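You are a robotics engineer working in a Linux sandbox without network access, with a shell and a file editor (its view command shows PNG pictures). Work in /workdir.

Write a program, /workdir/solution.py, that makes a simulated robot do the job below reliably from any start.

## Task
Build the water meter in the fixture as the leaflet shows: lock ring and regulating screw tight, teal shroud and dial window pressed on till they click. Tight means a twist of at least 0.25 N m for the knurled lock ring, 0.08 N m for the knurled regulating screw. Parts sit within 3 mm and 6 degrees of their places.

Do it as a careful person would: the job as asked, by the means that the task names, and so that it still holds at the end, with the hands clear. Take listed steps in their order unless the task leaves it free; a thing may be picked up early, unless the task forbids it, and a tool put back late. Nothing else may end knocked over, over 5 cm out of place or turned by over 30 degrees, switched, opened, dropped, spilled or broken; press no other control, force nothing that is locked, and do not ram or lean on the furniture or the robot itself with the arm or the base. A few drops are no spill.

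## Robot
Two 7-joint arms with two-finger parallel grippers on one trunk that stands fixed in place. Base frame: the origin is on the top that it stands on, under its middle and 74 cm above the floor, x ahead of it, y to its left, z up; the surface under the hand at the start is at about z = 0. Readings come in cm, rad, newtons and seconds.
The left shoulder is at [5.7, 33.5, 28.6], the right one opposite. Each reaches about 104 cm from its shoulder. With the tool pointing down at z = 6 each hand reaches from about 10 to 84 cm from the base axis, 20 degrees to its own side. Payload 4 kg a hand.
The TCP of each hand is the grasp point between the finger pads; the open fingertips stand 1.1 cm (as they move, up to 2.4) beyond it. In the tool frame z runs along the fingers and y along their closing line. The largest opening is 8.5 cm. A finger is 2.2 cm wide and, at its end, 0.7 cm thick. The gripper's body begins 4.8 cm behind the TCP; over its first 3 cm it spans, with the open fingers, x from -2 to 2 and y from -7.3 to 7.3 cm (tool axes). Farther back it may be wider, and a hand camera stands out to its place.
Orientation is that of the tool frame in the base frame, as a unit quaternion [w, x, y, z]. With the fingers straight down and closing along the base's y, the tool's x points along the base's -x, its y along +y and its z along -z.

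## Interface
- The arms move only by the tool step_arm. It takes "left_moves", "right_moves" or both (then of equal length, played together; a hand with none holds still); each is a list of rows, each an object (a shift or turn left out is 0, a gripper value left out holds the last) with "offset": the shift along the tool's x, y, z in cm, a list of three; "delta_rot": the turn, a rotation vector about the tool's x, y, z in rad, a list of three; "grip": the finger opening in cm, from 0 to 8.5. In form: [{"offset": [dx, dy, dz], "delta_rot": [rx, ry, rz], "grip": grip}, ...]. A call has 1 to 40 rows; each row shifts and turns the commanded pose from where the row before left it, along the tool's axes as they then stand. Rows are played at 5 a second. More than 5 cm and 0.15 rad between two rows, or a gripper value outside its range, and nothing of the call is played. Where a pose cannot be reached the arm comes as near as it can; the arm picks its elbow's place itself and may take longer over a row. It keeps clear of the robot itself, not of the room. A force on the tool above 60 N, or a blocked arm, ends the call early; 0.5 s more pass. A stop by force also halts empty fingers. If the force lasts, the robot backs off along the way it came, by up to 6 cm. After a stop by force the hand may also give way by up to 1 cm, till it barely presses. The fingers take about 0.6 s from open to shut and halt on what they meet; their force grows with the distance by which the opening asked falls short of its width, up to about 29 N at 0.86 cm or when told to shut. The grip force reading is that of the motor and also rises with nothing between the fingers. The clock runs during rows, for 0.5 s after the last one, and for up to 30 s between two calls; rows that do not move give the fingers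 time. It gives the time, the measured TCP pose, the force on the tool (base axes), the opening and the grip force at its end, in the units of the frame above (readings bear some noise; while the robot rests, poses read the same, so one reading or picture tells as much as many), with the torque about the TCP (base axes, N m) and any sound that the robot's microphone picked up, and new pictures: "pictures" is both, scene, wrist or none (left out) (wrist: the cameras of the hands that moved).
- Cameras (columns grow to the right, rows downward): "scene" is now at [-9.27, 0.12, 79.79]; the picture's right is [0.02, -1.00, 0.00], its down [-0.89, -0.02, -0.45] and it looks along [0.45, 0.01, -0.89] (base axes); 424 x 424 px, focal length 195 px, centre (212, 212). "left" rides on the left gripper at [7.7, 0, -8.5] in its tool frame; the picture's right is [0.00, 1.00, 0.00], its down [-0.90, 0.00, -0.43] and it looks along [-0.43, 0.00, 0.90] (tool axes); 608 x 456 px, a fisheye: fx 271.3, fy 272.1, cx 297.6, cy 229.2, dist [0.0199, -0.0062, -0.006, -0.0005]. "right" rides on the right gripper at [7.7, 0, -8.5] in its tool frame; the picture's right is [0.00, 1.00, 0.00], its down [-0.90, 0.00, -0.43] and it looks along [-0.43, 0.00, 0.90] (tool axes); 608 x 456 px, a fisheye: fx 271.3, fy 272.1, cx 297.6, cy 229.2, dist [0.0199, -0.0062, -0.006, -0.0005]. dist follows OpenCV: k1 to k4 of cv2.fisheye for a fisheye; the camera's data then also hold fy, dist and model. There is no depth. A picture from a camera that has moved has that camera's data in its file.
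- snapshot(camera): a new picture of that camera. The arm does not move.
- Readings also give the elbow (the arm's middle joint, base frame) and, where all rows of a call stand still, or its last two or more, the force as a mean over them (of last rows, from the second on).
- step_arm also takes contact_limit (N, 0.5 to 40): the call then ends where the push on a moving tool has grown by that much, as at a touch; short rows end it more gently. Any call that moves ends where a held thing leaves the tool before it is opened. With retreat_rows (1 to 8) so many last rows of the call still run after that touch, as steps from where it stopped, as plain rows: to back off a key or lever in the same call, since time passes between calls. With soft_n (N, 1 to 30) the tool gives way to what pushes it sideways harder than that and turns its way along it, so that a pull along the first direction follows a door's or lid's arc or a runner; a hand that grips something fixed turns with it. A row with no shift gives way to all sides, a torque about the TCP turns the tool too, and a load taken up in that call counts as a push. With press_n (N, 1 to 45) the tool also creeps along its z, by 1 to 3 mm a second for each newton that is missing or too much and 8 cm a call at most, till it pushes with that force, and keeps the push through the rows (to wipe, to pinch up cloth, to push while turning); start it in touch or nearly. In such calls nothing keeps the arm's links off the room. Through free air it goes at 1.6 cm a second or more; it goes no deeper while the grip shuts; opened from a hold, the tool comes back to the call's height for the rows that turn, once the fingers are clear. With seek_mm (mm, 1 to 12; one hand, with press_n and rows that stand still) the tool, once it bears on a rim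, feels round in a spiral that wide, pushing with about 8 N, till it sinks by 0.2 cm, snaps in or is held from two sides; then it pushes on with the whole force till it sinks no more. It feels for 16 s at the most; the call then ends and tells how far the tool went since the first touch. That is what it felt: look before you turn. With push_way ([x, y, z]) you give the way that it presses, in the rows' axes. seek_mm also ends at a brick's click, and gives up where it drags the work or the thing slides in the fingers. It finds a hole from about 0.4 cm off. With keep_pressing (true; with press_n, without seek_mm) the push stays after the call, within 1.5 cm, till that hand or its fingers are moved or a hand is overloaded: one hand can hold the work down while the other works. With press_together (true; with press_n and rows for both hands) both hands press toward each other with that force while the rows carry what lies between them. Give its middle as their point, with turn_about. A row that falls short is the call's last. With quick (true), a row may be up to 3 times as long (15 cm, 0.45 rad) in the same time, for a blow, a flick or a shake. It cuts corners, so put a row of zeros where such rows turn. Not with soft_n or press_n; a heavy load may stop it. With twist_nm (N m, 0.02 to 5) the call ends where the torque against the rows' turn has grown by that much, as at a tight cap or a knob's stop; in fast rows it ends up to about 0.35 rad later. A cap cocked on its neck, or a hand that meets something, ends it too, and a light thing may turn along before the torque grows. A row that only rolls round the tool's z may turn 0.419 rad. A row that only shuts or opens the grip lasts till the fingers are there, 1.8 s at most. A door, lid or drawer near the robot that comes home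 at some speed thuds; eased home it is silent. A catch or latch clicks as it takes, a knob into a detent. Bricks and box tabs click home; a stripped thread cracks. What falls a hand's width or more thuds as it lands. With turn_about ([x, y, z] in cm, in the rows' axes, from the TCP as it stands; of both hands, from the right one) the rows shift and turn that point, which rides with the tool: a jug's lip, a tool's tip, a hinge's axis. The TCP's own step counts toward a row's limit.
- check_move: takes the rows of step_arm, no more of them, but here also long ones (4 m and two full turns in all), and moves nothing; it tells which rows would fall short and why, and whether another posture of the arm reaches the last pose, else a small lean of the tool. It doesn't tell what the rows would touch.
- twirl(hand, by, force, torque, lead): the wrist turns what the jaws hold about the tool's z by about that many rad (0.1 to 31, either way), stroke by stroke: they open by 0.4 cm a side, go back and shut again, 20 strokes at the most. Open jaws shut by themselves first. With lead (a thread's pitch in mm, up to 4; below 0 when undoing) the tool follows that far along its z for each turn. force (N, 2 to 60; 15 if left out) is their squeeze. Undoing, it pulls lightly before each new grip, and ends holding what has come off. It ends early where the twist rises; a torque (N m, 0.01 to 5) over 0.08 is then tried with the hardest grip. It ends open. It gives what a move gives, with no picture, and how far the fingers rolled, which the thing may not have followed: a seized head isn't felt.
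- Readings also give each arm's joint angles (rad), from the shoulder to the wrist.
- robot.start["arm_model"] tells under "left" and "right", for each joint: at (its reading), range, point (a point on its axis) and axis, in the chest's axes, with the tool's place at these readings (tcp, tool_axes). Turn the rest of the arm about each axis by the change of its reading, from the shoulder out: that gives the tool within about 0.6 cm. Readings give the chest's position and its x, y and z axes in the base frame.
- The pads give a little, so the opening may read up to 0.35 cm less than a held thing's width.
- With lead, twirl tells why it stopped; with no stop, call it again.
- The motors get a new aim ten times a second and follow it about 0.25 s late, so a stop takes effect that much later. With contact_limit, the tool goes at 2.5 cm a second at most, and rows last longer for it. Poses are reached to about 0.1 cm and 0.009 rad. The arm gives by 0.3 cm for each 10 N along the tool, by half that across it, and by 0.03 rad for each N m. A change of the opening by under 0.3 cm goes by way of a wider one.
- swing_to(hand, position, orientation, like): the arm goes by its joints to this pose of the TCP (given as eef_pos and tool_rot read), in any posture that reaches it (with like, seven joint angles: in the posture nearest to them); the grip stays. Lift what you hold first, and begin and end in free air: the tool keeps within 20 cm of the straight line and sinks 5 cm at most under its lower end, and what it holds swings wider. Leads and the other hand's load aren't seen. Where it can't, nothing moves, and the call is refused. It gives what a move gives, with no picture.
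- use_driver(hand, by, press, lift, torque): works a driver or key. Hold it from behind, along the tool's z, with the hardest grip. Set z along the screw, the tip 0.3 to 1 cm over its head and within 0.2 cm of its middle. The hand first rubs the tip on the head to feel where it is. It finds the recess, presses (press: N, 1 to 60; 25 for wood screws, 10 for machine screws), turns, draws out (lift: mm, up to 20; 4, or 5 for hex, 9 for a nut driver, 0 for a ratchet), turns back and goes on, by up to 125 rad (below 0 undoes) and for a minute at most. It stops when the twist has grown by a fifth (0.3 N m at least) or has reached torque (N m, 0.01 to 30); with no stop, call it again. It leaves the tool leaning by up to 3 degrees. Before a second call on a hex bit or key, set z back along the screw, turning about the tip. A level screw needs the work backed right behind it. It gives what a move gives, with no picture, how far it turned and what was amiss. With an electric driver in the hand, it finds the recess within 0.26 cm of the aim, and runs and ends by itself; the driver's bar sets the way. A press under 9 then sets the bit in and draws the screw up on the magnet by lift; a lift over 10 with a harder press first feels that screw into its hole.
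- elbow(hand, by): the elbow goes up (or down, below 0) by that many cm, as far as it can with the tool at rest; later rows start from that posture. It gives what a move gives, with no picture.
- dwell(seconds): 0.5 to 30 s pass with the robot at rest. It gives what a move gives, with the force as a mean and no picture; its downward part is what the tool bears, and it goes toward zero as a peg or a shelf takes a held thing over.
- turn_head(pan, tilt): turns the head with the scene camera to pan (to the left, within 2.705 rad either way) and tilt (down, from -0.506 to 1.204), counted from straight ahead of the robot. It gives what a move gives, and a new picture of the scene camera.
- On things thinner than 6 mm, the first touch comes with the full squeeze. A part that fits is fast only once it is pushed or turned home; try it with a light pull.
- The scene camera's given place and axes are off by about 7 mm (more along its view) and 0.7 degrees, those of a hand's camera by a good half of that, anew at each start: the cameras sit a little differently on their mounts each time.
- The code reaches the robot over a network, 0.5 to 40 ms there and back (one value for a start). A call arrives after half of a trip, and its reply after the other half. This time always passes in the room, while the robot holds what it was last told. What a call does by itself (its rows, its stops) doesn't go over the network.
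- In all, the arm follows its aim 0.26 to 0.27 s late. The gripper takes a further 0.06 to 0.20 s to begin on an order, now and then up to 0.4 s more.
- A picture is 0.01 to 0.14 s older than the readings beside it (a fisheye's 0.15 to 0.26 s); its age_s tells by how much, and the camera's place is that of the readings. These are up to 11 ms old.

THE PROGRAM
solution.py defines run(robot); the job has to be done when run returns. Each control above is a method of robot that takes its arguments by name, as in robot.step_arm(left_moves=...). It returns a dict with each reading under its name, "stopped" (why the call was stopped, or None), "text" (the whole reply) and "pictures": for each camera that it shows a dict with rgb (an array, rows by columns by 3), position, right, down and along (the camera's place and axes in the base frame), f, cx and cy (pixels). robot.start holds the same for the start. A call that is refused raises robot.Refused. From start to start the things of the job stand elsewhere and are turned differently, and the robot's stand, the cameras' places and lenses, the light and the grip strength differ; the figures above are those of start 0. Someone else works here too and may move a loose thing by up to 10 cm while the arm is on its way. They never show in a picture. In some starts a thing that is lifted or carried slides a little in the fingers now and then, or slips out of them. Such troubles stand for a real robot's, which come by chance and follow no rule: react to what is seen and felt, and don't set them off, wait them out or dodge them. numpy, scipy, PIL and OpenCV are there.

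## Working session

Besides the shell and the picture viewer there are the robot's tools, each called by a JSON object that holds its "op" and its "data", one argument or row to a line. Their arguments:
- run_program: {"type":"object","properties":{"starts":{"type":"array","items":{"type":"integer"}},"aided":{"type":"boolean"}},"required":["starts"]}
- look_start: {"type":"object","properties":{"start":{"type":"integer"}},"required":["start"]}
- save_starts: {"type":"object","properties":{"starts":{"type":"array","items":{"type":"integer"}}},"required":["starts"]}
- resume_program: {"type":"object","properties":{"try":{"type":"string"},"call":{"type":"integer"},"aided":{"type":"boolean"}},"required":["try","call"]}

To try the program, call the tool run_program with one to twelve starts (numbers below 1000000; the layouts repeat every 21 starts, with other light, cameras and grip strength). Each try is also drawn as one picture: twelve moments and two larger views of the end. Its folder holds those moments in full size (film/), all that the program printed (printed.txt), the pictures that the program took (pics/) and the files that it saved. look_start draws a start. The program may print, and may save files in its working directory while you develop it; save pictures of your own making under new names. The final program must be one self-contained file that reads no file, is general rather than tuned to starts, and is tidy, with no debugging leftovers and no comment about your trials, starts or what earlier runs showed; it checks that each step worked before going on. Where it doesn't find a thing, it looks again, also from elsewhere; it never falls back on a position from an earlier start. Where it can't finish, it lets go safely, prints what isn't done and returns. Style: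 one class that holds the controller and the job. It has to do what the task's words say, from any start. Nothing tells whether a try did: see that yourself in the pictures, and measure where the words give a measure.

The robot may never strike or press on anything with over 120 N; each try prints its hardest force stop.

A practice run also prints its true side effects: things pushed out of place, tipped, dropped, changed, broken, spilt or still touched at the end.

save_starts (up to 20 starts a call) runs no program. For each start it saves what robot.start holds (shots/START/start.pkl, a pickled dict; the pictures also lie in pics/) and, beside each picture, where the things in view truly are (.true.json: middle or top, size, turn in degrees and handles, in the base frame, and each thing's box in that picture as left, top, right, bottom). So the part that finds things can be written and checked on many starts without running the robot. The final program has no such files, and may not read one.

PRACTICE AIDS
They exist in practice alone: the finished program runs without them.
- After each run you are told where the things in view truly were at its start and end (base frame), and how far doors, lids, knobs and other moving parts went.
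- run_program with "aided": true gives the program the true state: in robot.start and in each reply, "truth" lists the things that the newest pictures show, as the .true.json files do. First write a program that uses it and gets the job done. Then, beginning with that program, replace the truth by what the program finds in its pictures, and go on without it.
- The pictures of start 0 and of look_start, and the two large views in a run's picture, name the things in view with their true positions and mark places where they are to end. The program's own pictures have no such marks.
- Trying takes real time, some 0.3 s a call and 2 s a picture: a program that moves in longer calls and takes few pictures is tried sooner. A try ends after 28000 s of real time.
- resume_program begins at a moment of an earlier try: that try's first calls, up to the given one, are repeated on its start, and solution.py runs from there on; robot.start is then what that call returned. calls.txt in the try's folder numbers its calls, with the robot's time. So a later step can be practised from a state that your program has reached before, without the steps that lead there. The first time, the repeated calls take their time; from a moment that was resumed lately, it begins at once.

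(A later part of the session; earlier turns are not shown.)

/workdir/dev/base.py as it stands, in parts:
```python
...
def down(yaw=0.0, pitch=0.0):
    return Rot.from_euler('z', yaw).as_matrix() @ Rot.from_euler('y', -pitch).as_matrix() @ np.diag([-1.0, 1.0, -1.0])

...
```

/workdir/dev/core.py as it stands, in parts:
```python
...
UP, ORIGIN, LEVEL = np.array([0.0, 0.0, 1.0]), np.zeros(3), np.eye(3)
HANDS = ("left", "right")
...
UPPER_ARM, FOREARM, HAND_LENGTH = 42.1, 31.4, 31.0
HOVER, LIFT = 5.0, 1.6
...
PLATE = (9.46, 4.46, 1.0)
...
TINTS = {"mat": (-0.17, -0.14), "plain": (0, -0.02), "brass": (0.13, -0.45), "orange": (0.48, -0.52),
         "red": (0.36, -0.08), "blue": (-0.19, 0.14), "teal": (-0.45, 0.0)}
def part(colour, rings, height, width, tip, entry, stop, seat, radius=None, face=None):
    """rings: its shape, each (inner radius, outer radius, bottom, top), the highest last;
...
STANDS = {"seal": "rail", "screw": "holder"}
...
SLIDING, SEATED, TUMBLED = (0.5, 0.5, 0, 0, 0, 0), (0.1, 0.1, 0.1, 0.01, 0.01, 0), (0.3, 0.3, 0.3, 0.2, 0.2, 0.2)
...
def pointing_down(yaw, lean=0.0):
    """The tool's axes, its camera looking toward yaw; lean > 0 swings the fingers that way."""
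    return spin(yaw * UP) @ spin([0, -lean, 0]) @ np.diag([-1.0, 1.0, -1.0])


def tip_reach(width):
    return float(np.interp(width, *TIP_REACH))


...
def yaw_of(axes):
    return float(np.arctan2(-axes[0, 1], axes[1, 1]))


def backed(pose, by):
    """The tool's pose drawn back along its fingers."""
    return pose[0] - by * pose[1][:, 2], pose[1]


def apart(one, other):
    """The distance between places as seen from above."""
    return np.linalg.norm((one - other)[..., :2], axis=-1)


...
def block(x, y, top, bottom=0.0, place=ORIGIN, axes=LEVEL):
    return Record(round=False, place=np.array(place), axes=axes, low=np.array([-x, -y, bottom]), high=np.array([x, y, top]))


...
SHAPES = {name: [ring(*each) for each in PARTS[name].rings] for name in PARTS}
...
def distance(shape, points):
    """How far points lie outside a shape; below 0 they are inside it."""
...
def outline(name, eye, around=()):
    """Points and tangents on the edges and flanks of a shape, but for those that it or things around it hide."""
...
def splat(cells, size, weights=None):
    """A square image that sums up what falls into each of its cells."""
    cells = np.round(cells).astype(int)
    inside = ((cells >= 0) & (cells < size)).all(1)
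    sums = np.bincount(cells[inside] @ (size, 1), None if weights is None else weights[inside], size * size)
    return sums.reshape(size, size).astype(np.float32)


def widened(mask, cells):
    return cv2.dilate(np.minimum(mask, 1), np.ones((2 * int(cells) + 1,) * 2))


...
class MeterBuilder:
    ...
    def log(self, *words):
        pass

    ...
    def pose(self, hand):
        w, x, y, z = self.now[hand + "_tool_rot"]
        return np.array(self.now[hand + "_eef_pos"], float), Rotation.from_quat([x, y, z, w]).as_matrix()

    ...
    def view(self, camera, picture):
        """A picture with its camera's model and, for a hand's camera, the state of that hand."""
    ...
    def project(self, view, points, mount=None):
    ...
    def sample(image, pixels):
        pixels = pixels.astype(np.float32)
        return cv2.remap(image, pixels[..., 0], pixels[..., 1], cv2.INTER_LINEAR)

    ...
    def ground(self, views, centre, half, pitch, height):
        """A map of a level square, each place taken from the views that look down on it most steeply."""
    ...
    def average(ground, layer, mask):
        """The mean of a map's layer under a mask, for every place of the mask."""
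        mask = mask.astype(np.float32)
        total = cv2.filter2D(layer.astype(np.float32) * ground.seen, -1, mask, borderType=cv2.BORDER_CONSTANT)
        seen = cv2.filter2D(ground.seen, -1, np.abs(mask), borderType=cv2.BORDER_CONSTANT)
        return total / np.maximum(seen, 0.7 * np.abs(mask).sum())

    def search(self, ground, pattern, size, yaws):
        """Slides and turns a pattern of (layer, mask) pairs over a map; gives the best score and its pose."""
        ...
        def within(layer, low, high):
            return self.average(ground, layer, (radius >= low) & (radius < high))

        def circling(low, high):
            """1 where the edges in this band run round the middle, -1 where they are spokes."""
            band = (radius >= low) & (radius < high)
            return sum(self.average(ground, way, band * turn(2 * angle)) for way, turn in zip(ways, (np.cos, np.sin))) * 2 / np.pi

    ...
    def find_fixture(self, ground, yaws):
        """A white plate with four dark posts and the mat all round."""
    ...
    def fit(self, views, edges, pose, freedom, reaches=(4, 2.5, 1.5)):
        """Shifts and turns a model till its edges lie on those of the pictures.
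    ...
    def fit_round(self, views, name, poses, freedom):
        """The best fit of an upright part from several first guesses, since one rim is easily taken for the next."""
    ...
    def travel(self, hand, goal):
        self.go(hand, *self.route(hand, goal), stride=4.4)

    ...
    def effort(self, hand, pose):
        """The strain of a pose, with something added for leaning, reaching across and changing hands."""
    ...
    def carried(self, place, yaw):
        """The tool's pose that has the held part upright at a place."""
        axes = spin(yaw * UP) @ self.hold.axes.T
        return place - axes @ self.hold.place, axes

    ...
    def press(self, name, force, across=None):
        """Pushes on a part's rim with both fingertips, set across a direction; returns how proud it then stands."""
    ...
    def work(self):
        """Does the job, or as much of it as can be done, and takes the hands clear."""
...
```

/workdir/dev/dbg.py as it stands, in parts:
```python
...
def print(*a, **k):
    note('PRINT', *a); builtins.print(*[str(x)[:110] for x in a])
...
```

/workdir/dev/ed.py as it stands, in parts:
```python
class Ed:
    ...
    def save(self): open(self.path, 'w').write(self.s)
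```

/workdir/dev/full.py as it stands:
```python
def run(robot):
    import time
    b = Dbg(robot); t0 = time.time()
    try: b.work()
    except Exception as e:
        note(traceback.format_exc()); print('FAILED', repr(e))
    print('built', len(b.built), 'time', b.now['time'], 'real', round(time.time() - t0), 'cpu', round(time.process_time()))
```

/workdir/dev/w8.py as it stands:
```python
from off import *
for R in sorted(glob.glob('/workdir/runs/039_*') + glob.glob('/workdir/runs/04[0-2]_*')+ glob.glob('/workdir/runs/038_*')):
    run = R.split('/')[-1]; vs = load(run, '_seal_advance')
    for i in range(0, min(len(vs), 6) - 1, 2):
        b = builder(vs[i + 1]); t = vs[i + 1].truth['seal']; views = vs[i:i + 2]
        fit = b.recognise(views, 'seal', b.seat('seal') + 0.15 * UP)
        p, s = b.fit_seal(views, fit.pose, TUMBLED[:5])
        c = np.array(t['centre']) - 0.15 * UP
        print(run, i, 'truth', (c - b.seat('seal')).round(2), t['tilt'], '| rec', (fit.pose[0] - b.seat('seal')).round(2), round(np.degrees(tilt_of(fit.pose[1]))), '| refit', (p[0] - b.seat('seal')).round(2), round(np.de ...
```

```bash
cd /workdir; cat dev/ed.py; awk 'length > 120 && !/self\.log\(/ {print NR": "length}' dev/core.py | wc -l; awk 'length > 130 && !/self\.log\(/ {print NR": "$0}' dev/core.py; which black ruff pyflakes flake8 autopep8 yapf 2>/dev/null; python -c "import pyflakes" 
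```

```text
class Ed:
    def __init__(self, path='/workdir/dev/core.py'): self.path = path; self.s = open(path).read()
    def rep(self, a, b):
        assert self.s.count(a) == 1, (self.s.count(a), a); self.s = self.s.replace(a, b)
    def between(self, a, b, new):
        i = self.s.index(a); j = self.s.index(b, i + 1) if b else len(self.s); self.s = self.s[:i] + new + self.s[j:]
    def method(self, name, new):
        import re
        m = re.search(r'(    @staticmethod\n)?    def %s\(' % name, self.s); i = m.start()
        n = re.compile(r'\n\n(    @staticmethod|    def |    # ---|\ndef )').search(self.s, m.end())
        self.s = self.s[:i] + new.strip('\n') + (self.s[n.start():] if n else '\n')
    def save(self): open(self.path, 'w').write(self.s)
47
232:             points.append(((radius * np.cos(angle), radius * np.sin(angle), 0) + heights[:, None] * UP) @ piece.axes.T + piece.place)
727:         return max((self.fit(views, lambda eye: outline(plainest, eye), pose, freedom) for pose in poses), key=lambda each: each[1])
920:             fits.append(Record(pose=(place, axes), share=share, count=count, look=look, gap=gap, likelihood=likelihood, freedom=freedom,
926:         """Whether a fit shows the part itself. Three parts have look-alikes in the meter; the open boss isn't plain like the screw's head."""
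972:         return 8 * max(0.3 - joints[1], 0) + 2 * max(abs(joints[6]) - 2.0, 0) + 2 * max(0.6 - joints[3], 0) + 5 * max(joints[3] - 2.2, 0)
1265:         return [self.fixture[0] + self.fixture[1] @ (u, v, 0) for u, v in ((0, -8), (-26, -8), (-26, 11), (0, 11), (26, 11), (26, -8))]
1514:                 cost = max(self.effort(hand, pose), self.effort(hand, after)) + 2 * later + abs(turn) / 4 + apart(place, start) / 15
1540:         turns = {"body": [0], "screw": np.array([0, np.pi]) - yaw_of(self.hold.axes.T)}.get(name, np.radians(np.arange(-180, 180, 10)))Traceback (most recent call last):
  File "<string>", line 1, in <module>
    import pyflakes
ModuleNotFoundError: No module named 'pyflakes'
```

```bash
cd /workdir; awk 'length > 120 && !/self\.log\(/ {print NR": "$0}' dev/core.py
```

```text
88: SWEEPS = {"lock": 1.2, "screw": 0.6}  # half a stroke; at the screw a wider one would swing the fingers against the meter
90: NUDGES = [(0, 0, 0), (0.07, 0, 0.02), (-0.07, 0, -0.02), (0, 0.08, 0), (0, -0.08, 0), (0.1, 0.1, -0.04), (-0.1, -0.1, 0.04)]
151:     return Record(round=True, place=place, axes=axes, low=np.array([inner or -outer, bottom]), high=np.array([outer, top]))
155:     return Record(round=False, place=np.array(place), axes=axes, low=np.array([-x, -y, bottom]), high=np.array([x, y, top]))
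162:               fixture=[block(*PLATE)] + [block(0.9, 0.56, 3.25, 1.0, (u, v, 0)) for u in (-3.71, 3.71) for v in (-1.82, 1.82)])
169:     return [Record(**{**vars(piece), "place": place + axes @ piece.place, "axes": axes @ piece.axes}) for piece in shape]
198:             grid = np.vstack([radius * circle(7 * radius / step + 1) + height * UP for radius, height in grid if radius >= 0])
218:             inside = sum(distance(SHAPES[name], at + 0.03 * (a * across + b * up)) < 0 for a in (-1, 1) for b in (-1, 1))
232:             points.append(((radius * np.cos(angle), radius * np.sin(angle), 0) + heights[:, None] * UP) @ piece.axes.T + piece.place)
481:         odds = {name: np.exp(-50 * ((shade - np.float32(each)) ** 2).sum(2).clip(0, 1.2)) for name, each in TINTS.items()}
509:             return sum(self.average(ground, way, band * turn(2 * angle)) for way, turn in zip(ways, (np.cos, np.sin))) * 2 / np.pi
519:             terms += [1.5 * within(1 - colour, 0, inner - 0.3), 1.3 * circling(inner - 0.12, inner + 0.12)] if hollow else []
530:             return [(white, np.clip(-outside, 0, 0.5) * (outside > -1.5)), (1 - white * (ground.rgb.min(2) > 150), post)] + [
531:                 (ground.mat, border * (side * v > PLATE[1])) for side in (-1, 1)] + [(ground.mat, border * (abs(v) < PLATE[1]))]
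568:         maps = {name: self.part_map(views, name, self.fixture[0], WORK_AREA[0], 0.15) for name in PARTS if name not in self.built}
593:         if score > 0.18 and apart(pose[0], near) < length + 2 and apart(pose[0], self.stands.get(STANDS[name], pose)[0]) < 2:
727:         return max((self.fit(views, lambda eye: outline(plainest, eye), pose, freedom) for pose in poses), key=lambda each: each[1])
795:             return shares[colour] + 0.35 * shares["plain"] if colour in shares and colour != "plain" else shares["plain"]
837:         """Tries a part in all attitudes wherever it could rest near a point; gives (score, middle, axes), the best first."""
848:             support = np.maximum(support, top * widened(splat((surface - places[0, 0])[:, :2] / pitch, size), reach / pitch))
865:         """The places in wide views that look the most like a part: first like one that stands upright. The meter may hide it."""
886:             sights = points[:, None] + np.arange(0.1, 2.8, 0.25)[:, None] ** 2 * (ways / np.linalg.norm(ways[0]))[:, None]
920:             fits.append(Record(pose=(place, axes), share=share, count=count, look=look, gap=gap, likelihood=likelihood, freedom=freedom,
926:         """Whether a fit shows the part itself. Three parts have look-alikes in the meter; the open boss isn't plain like the screw's head."""
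933:             return all(np.log(self.sample(view.rgb, self.project(view, face[None]))[..., 1] + 8).std() < 0.16 for view in views)
934:         return apart(place, self.meter) > 1 or abs(axes[2, 2]) < 0.98 or fit.merit > {"impeller": 25, "lock": 50}.get(name, 0)
953:         lift = np.arcsin(wrist[2] / span) + np.arccos((UPPER_ARM ** 2 + span ** 2 - FOREARM ** 2) / (2 * UPPER_ARM * span))
972:         return 8 * max(0.3 - joints[1], 0) + 2 * max(abs(joints[6]) - 2.0, 0) + 2 * max(0.6 - joints[3], 0) + 5 * max(joints[3] - 2.2, 0)
1026:                 if index == count or np.linalg.norm(away) > 45 or joints is not None and (index == 0 or joints[1] > 0.22):
1128:                 yield 2 * (lean != 0) + 6 * abs(np.sin(turn)) * (name == "body"), backed((tips, tool), tip_reach(part.width))
1139:                 free = distance(below, place + (soles + (shift, 0, 0) + depths[:, None, None] * UP) @ tool.T).min(1) > 0.02
1162:         heights = {round(height, 1) for _, _, bottom, top in PARTS[name].rings for height in np.linspace(bottom, top, 3)}
1174:         """The choice of ways to take a part however it lies, the better the more nearly upright it can then be set down."""
1182:                 costs = {hand: max(self.effort(hand, backed((place, tool), by)) for by in (1, 1 + HOVER)) for hand in HANDS}
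1188:                         choices += [Record(cost=cost + extra + 10 * max(0.2 - gap, 0), hand=hand, pose=(tcp, tool), width=width)
1233:             score, fixture = self.find_fixture(self.ground([scene], (45, 0), 60, 0.5, PLATE[2]), np.radians(np.arange(0, 180, 4)))
1265:         return [self.fixture[0] + self.fixture[1] @ (u, v, 0) for u, v in ((0, -8), (-26, -8), (-26, 11), (0, 11), (26, 11), (26, -8))]
1315:         """Looks for a standing part around its place and notes its pose; one that still seems to be there is taken at that."""
1428:         """Takes a part that has tumbled or caught, and sets it on the mat as nearly upright as one turn of the hand allows."""
1469:         (place, _), share = self.fit_round([view], hold.name, guesses, TUMBLED if hold.name == "seal" else (0, 0, 0.4, 0, 0, 0))
1514:                 cost = max(self.effort(hand, pose), self.effort(hand, after)) + 2 * later + abs(turn) / 4 + apart(place, start) / 15
1540:         turns = {"body": [0], "screw": np.array([0, np.pi]) - yaw_of(self.hold.axes.T)}.get(name, np.radians(np.arange(-180, 180, 10)))
1542:             cost = max(self.effort(self.active, self.carried(place + rise * UP, along + turn + side * SWEEPS.get(name, 0)))
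1570:             if not stopped or place[2] < part.stop + (0.45 if name == "seal" else np.clip(0.6 * (entry - part.stop), 0.2, 0.35)):
1582:                 cost = max(self.effort(hand, (tcp, pointing_down(yaw + side * SWEEPS.get(name, 0)))) for side in (-1, 1))
1633:             if self.press(name, force) < 0.2 and {"snap", "click"} & set(self.heard) and "pop" not in self.heard[before:]:
1752:             print(f"Stopped: {trouble}. Not built in: {', '.join(name for name in PARTS if name not in self.built) or 'none'}.")
```

```bash
cd /workdir/dev; cp core.py core_v6pre.py; cat > tidy1.py <<'EOF'
from ed import Ed
e = Ed(); r = e.rep
r('''SWEEPS = {"lock": 1.2, "screw": 0.6}  # half a stroke; at the screw a wider one would swing the fingers against the meter''',
  '''# Half a stroke of turning; at the screw a wider one would swing the fingers against the meter.
SWEEPS = {"lock": 1.2, "screw": 0.6}''')
r('''(0, 0.08, 0), (0, -0.08, 0), (0.1, 0.1, -0.04)''', '''(0, 0.08, 0), (0, -0.08, 0),
          (0.1, 0.1, -0.04)''')
r('''Record(round=True, place=place, axes=axes, low=''', '''Record(round=True, place=place, axes=axes,
                  low=''')
r('''Record(round=False, place=np.array(place), axes=axes, low=''', '''Record(round=False, place=np.array(place), axes=axes,
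                  low=''')
r('''holder=[block(2.7, 1.4, 0.9)],
              fixture=[block(*PLATE)] + [block(0.9, 0.56, 3.25, 1.0, (u, v, 0)) for u in (-3.71, 3.71) for v in (-1.82, 1.82)])
''', '''holder=[block(2.7, 1.4, 0.9)], fixture=[block(*PLATE)])
SHAPES["fixture"] += [block(0.9, 0.56, 3.25, 1.0, (u, v, 0)) for u in (-3.71, 3.71) for v in (-1.82, 1.82)]
''')
r('''"axes": axes @ piece.axes}) for piece in shape]''', '''"axes": axes @ piece.axes})
            for piece in shape]''')
r('''+ height * UP for radius, height in grid if radius >= 0])''', '''+ height * UP
                              for radius, height in grid if radius >= 0])''')
r('''(a * across + b * up)) < 0 for a in''', '''(a * across + b * up)) < 0
                         for a in''')
r('''            points.append(((radius * np.cos(angle), radius * np.sin(angle), 0) + heights[:, None] * UP) @ piece.axes.T + piece.place)
''', '''            flank = (radius * np.cos(angle), radius * np.sin(angle), 0) + heights[:, None] * UP
            points.append(flank @ piece.axes.T + piece.place)
''')
r('''.sum(2).clip(0, 1.2)) for name, each in TINTS.items()}''', '''.sum(2).clip(0, 1.2))
                for name, each in TINTS.items()}''')
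r('''            return sum(self.average(ground, way, band * turn(2 * angle)) for way, turn in zip(ways, (np.cos, np.sin))) * 2 / np.pi
''', '''            return 2 / np.pi * sum(self.average(ground, way, band * turn(2 * angle))
                                   for way, turn in zip(ways, (np.cos, np.sin)))
''')
r('''            terms += [1.5 * within(1 - colour, 0, inner - 0.3), 1.3 * circling(inner - 0.12, inner + 0.12)] if hollow else []
''', '''            if hollow:
                terms += [1.5 * within(1 - colour, 0, inner - 0.3), 1.3 * circling(inner - 0.12, inner + 0.12)]
''')
r('''            return [(white, np.clip(-outside, 0, 0.5) * (outside > -1.5)), (1 - white * (ground.rgb.min(2) > 150), post)] + [
                (ground.mat, border * (side * v > PLATE[1])) for side in (-1, 1)] + [(ground.mat, border * (abs(v) < PLATE[1]))]
''', '''            return [(white, np.clip(-outside, 0, 0.5) * (outside > -1.5)),
                    (1 - white * (ground.rgb.min(2) > 150), post),
                    *[(ground.mat, border * side) for side in (v < -PLATE[1], v > PLATE[1], abs(v) < PLATE[1])]]
''')
r('''WORK_AREA[0], 0.15) for name in PARTS if name not in self.built}''', '''WORK_AREA[0], 0.15)
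                for name in PARTS if name not in self.built}''')
r('''        if score > 0.18 and apart(pose[0], near) < length + 2 and apart(pose[0], self.stands.get(STANDS[name], pose)[0]) < 2:
''', '''        known = self.stands.get(STANDS[name], pose)
        if score > 0.18 and apart(pose[0], near) < length + 2 and apart(pose[0], known[0]) < 2:
''')
r('''        return max((self.fit(views, lambda eye: outline(plainest, eye), pose, freedom) for pose in poses), key=lambda each: each[1])
''', '''        fits = [self.fit(views, lambda eye: outline(plainest, eye), pose, freedom) for pose in poses]
        return max(fits, key=lambda each: each[1])
''')
r('''            colour = PARTS[thing].colour if thing in PARTS else None
            return shares[colour] + 0.35 * shares["plain"] if colour in shares and colour != "plain" else shares["plain"]
''', '''            colour = PARTS[thing].colour if thing in PARTS else "plain"
            return shares["plain"] if colour in ("plain", "black", "white") else shares[colour] + 0.35 * shares["plain"]
''')
r('''"""Tries a part in all attitudes wherever it could rest near a point; gives (score, middle, axes), the best first."""''',
  '''"""Tries a part in all attitudes wherever it could rest near a point: (score, middle, axes), best first."""''')
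r('''            support = np.maximum(support, top * widened(splat((surface - places[0, 0])[:, :2] / pitch, size), reach / pitch))
''', '''            covered = splat((surface - places[0, 0])[:, :2] / pitch, size)
            support = np.maximum(support, top * widened(covered, reach / pitch))
''')
r('''"""The places in wide views that look the most like a part: first like one that stands upright. The meter may hide it."""''',
  '''"""Where to look closely: at what resembles the part upright, in the meter, at what resembles it tumbled."""''')
r('''            sights = points[:, None] + np.arange(0.1, 2.8, 0.25)[:, None] ** 2 * (ways / np.linalg.norm(ways[0]))[:, None]
''', '''            ways /= np.linalg.norm(ways[0])
            sights = points[:, None] + np.arange(0.1, 2.8, 0.25)[:, None] ** 2 * ways[:, None]
''')
r('''            fits.append(Record(pose=(place, axes), share=share, count=count, look=look, gap=gap, likelihood=likelihood, freedom=freedom,
                               merit=(share - 0.3) * count * max(look, 0.01) * rests * likelihood))
        self.fits = fits
''', '''            merit = (share - 0.3) * count * max(look, 0.01) * rests * likelihood
            fits.append(Record(pose=(place, axes), share=share, look=look, merit=merit))
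''')
r(''', "gap", fit.gap, "merit"''', ''', "merit"''')
r('''"""Whether a fit shows the part itself. Three parts have look-alikes in the meter; the open boss isn't plain like the screw's head."""''',
  '''"""Whether a fit shows the part itself.

        The impeller and the lock ring have look-alikes in the meter, and the screw has one in its open boss."""''')
r('''            return all(np.log(self.sample(view.rgb, self.project(view, face[None]))[..., 1] + 8).std() < 0.16 for view in views)
        return apart(place, self.meter) > 1 or abs(axes[2, 2]) < 0.98 or fit.merit > {"impeller": 25, "lock": 50}.get(name, 0)
''', '''            shades = [np.log(self.sample(view.rgb, self.project(view, face[None]))[..., 1] + 8) for view in views]
            return all(shade.std() < 0.16 for shade in shades)
        in_meter = apart(place, self.meter) < 1 and abs(axes[2, 2]) > 0.98
        return not in_meter or fit.merit > {"impeller": 25, "lock": 50}.get(name, 0)
''')
r('''        lift = np.arcsin(wrist[2] / span) + np.arccos((UPPER_ARM ** 2 + span ** 2 - FOREARM ** 2) / (2 * UPPER_ARM * span))
''', '''        lift = np.arcsin(wrist[2] / span)
        lift += np.arccos((UPPER_ARM ** 2 + span ** 2 - FOREARM ** 2) / (2 * UPPER_ARM * span))
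''')
r('''        return 8 * max(0.3 - joints[1], 0) + 2 * max(abs(joints[6]) - 2.0, 0) + 2 * max(0.6 - joints[3], 0) + 5 * max(joints[3] - 2.2, 0)
''', '''        return (8 * max(0.3 - joints[1], 0) + 2 * max(abs(joints[6]) - 2.0, 0)
                + 2 * max(0.6 - joints[3], 0) + 5 * max(joints[3] - 2.2, 0))
''')
r('''                if index == count or np.linalg.norm(away) > 45 or joints is not None and (index == 0 or joints[1] > 0.22):
''', '''                easy = joints is not None and (index == 0 or joints[1] > 0.22)
                if easy or index == count or np.linalg.norm(away) > 45:
''')
r('''                yield 2 * (lean != 0) + 6 * abs(np.sin(turn)) * (name == "body"), backed((tips, tool), tip_reach(part.width))
''', '''                cost = 2 * (lean != 0) + 6 * abs(np.sin(turn)) * (name == "body")
                yield cost, backed((tips, tool), tip_reach(part.width))
''')
r('''                free = distance(below, place + (soles + (shift, 0, 0) + depths[:, None, None] * UP) @ tool.T).min(1) > 0.02
''', '''                lowered = place + (soles + (shift, 0, 0) + depths[:, None, None] * UP) @ tool.T
                free = distance(below, lowered).min(1) > 0.02
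''')
r('''        heights = {round(height, 1) for _, _, bottom, top in PARTS[name].rings for height in np.linspace(bottom, top, 3)}
''', '''        heights = {round(height, 1) for each in PARTS[name].rings for height in np.linspace(*each[2:], 3)}
''')
r('''"""The choice of ways to take a part however it lies, the better the more nearly upright it can then be set down."""''',
  '''"""The choice of ways to take a part however it lies; the best let it be set down upright."""''')
r('''for by in (1, 1 + HOVER)) for hand in HANDS}''', '''for by in (1, 1 + HOVER))
                         for hand in HANDS}''')
r('''                        choices += [Record(cost=cost + extra + 10 * max(0.2 - gap, 0), hand=hand, pose=(tcp, tool), width=width)
''', '''                        extra += 10 * max(0.2 - gap, 0)
                        choices += [Record(cost=cost + extra, hand=hand, pose=(tcp, tool), width=width)
''')
r('''            score, fixture = self.find_fixture(self.ground([scene], (45, 0), 60, 0.5, PLATE[2]), np.radians(np.arange(0, 180, 4)))
''', '''            score, fixture = self.find_fixture(self.ground([scene], (45, 0), 60, 0.5, PLATE[2]),
                                               np.radians(np.arange(0, 180, 4)))
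''')
r('''        return [self.fixture[0] + self.fixture[1] @ (u, v, 0) for u, v in ((0, -8)''', '''        """Places around the fixture from over which the whole bench can be seen."""
        return [self.fixture[0] + self.fixture[1] @ (u, v, 0)
                for u, v in ((0, -8)''')
r('''"""Looks for a standing part around its place and notes its pose; one that still seems to be there is taken at that."""''',
  '''"""Looks for a standing part at its place, else around it, and notes its pose."""''')
r('''"""Takes a part that has tumbled or caught, and sets it on the mat as nearly upright as one turn of the hand allows."""''',
  '''"""Takes a part that has tumbled or caught, and sets it on the mat as upright as the hand's turn allows."""''')
r('''        (place, _), share = self.fit_round([view], hold.name, guesses, TUMBLED if hold.name == "seal" else (0, 0, 0.4, 0, 0, 0))
''', '''        freedom = TUMBLED if hold.name == "seal" else (0, 0, 0.4, 0, 0, 0)
        (place, _), share = self.fit_round([view], hold.name, guesses, freedom)
''')
r('''                cost = max(self.effort(hand, pose), self.effort(hand, after)) + 2 * later + abs(turn) / 4 + apart(place, start) / 15
''', '''                cost = max(self.effort(hand, pose), self.effort(hand, after))
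                cost += 2 * later + abs(turn) / 4 + apart(place, start) / 15
''')
r('''        turns = {"body": [0], "screw": np.array([0, np.pi]) - yaw_of(self.hold.axes.T)}.get(name, np.radians(np.arange(-180, 180, 10)))
        for turn in turns:
            cost = max(self.effort(self.active, self.carried(place + rise * UP, along + turn + side * SWEEPS.get(name, 0)))
''', '''        turns, sweep = {"body": [0], "screw": np.array([0, np.pi]) - yaw_of(self.hold.axes.T)}, SWEEPS.get(name, 0)
        for turn in turns.get(name, np.radians(np.arange(-180, 180, 10))):
            cost = max(self.effort(self.active, self.carried(place + rise * UP, along + turn + side * sweep))
''')
r('''            if not stopped or place[2] < part.stop + (0.45 if name == "seal" else np.clip(0.6 * (entry - part.stop), 0.2, 0.35)):
''', '''            if not stopped or place[2] < part.stop + leeway:
''')
r('''        self.travel(hand, self.carried(middle + (max(entry, 4.6) + 1.5) * UP, yaw))
''', '''        leeway = 0.45 if name == "seal" else np.clip(0.6 * (entry - part.stop), 0.2, 0.35)
        self.travel(hand, self.carried(middle + (max(entry, 4.6) + 1.5) * UP, yaw))
''')
r('''        part, choices = PARTS[name], []
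        tcp = place''', '''        part, sweep, choices = PARTS[name], SWEEPS.get(name, 0), []
        tcp = place''')
r('''pointing_down(yaw + side * SWEEPS.get(name, 0)))) for side''', '''pointing_down(yaw + side * sweep))) for side''')
r('''            if self.press(name, force) < 0.2 and {"snap", "click"} & set(self.heard) and "pop" not in self.heard[before:]:
''', '''            proud = self.press(name, force)
            if proud < 0.2 and {"snap", "click"} & set(self.heard) and "pop" not in self.heard[before:]:
''')
r('''            print(f"Stopped: {trouble}. Not built in: {', '.join(name for name in PARTS if name not in self.built) or 'none'}.")
''', '''            print(f"Stopped: {trouble}. Not built in: {', '.join(name for name in PARTS if name not in self.built)}.")
''')
r('''abs(shift[2]) < 0.4 and tilt < 0.35''', '''shift[2] < 0.4 and tilt < 0.35''')
e.save()
EOF
python tidy1.py; awk 'length > 120 && !/self\.log\(/ {print NR": "$0}' core.py; python -c "import core"; grep -n "except" core.py
```

```text
336:        except self.robot.Refused as refusal:
1388:            except Trouble as trouble:
1746:            except Trouble as trouble:
1764:            except Trouble as trouble:
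1785:        except Trouble as trouble:
1791:        except Trouble as trouble:
```

```bash
cd /workdir/dev; cat > tidy2.py <<'EOF'
from ed import Ed
e = Ed(); r = e.rep
r('''    """A step did not work out."""

''', '''    """A step did not work out."""


MISHAPS = (Trouble, ValueError)  # a fit to pictures that show nothing of the thing may end in the latter

''')
e.s = e.s.replace('except Trouble as trouble', 'except MISHAPS as trouble')
e.save()
EOF
python tidy2.py
cat > clean.py <<'EOF'
"""core.py -> solution.py without the logging"""
import ast, re, sys
src = open('/workdir/dev/core.py').read(); lines = src.split('\n'); drop = set()
def is_log(n): return isinstance(n, ast.Expr) and isinstance(n.value, ast.Call) and getattr(n.value.func, 'attr', '') == 'log' and getattr(n.value.func.value, 'id', '') == 'self'
for n in ast.walk(ast.parse(src)):
    if is_log(n) or isinstance(n, ast.If) and not n.orelse and all(map(is_log, n.body)): drop |= set(range(n.lineno - 1, n.end_lineno))
    if isinstance(n, ast.FunctionDef) and n.name == 'log': drop |= set(range(n.lineno - 1, n.end_lineno + 1))
out = '\n'.join(l for i, l in enumerate(lines) if i not in drop).rstrip('\n') + '\n\n\ndef run(robot):\n    MeterBuilder(robot).work()\n'
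assert 'self.log' not in out and max(map(len, out.split('\n'))) <= 120
tree = ast.parse(out)
# unused names
for f in [n for n in ast.walk(tree) if isinstance(n, ast.FunctionDef)]:
    stored = {n.id for n in ast.walk(f) if isinstance(n, ast.Name) and isinstance(n.ctx, ast.Store)} | {a.arg for a in f.args.args}
    loaded = {n.id for n in ast.walk(f) if isinstance(n, ast.Name) and isinstance(n.ctx, ast.Load)}
    if stored - loaded - {'_'}: print('unused in', f.name, stored - loaded - {'_'})
    if f.name not in ('run', '__init__') and len(re.findall(r'\b%s\b' % f.name, out)) < 2: print('unused function', f.name)
for name in set(re.findall(r'\b[A-Z][A-Z_]{2,}\b', out)):
    if len(re.findall(r'\b%s\b' % name, out)) < 2 and not re.search(r'cv2\.' + name, out): print('unused constant', name)
open(sys.argv[1] if len(sys.argv) > 1 else '/workdir/solution.py', 'w').write(out); print(len(out.split('\n')), 'lines')
EOF
python clean.py /tmp/clean.py; cd /workdir; cat dev/core.py dev/dbg.py dev/full.py > solution.py; cd dev; python w8.py | head -3
```

```text
unused in rows {'self'}
unused in recognise {'part'}
1767 lines
038_start66 0 truth [ 0.05 -0.05  0.05] 0 | rec [ 0.02 -0.07 -0.1 ] 0 | refit [-0.03 -0.06  0.16] 6 0.92
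038_start67 0 truth [ 0.01 -0.22  0.45] 12 | rec [ 0.09 -0.22  0.58] 18 | refit [ 0.03 -0.21  0.59] 15 1.0
038_start67 2 truth [ 0.01 -0.12  0.05] 0 | rec [-0.03  0.    0.18] 0 | refit [ 0.01 -0.08  0.23] 8 0.92
Traceback (most recent call last):
  File "/workdir/dev/w8.py", line 9, in <module>
    print(run, i, 'truth', (c - b.seat('seal')).round(2), t['tilt'], '| rec', (fit.pose[0] - b.seat('seal')).round(2), round(np.degrees(tilt_of(fit.pose[1]))), '| refit', (p[0] - b.seat('seal')).round(2), round(np.degrees(tilt_of(p[1]))), round(s, 2), flush=True)
    ~~~~~^^^^^^^^^^^^^^^^^^^^^^^^^^^^^^^^^^^^^^^^^^^^^^^^^^^^^^^^^^^^^^^^^^^^^^^^^^^^^^^^^^^^^^^^^^^^^^^^^^^^^^^^^^^^^^^^^^^^^^^^^^^^^^^^^^^^^^^^^^^^^^^^^^^^^^^^^^^^^^^^^^^^^^^^^^^^^^^^^^^^^^^^^^^^^^^^^^^^^^^^^^^^^^^^^^^^^^^^^^^^^^^^^^^^^^^^^^^^^^^^^^^^^^^^^^^^^^
BrokenPipeError: [Errno 32] Broken pipe
Exception ignored on flushing sys.stdout:
BrokenPipeError: [Errno 32] Broken pipe
```

```bash
cd /workdir/dev; python - <<'EOF'
from ed import Ed
e = Ed(); r = e.rep
r('''        part, half = PARTS[name], PARTS[name].height / 2
        pitch = {"body": 0.2, "impeller": 0.06, "screw": 0.06}.get(name, 0.1)
''', '''        half, pitch = PARTS[name].height / 2, {"body": 0.2, "impeller": 0.06, "screw": 0.06}.get(name, 0.1)
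''')
r('''    def rows(self, start''', '''    @staticmethod
    def rows(start''')
e.save()
EOF
python clean.py /tmp/clean.py; cd /workdir; cat dev/core.py dev/dbg.py dev/full.py > solution.py; df -h /workdir | tail -1; du -sh runs
```

```text
1767 lines
/dev/vda        252G  5.0G   77G   7% /
3.6G	runs
```

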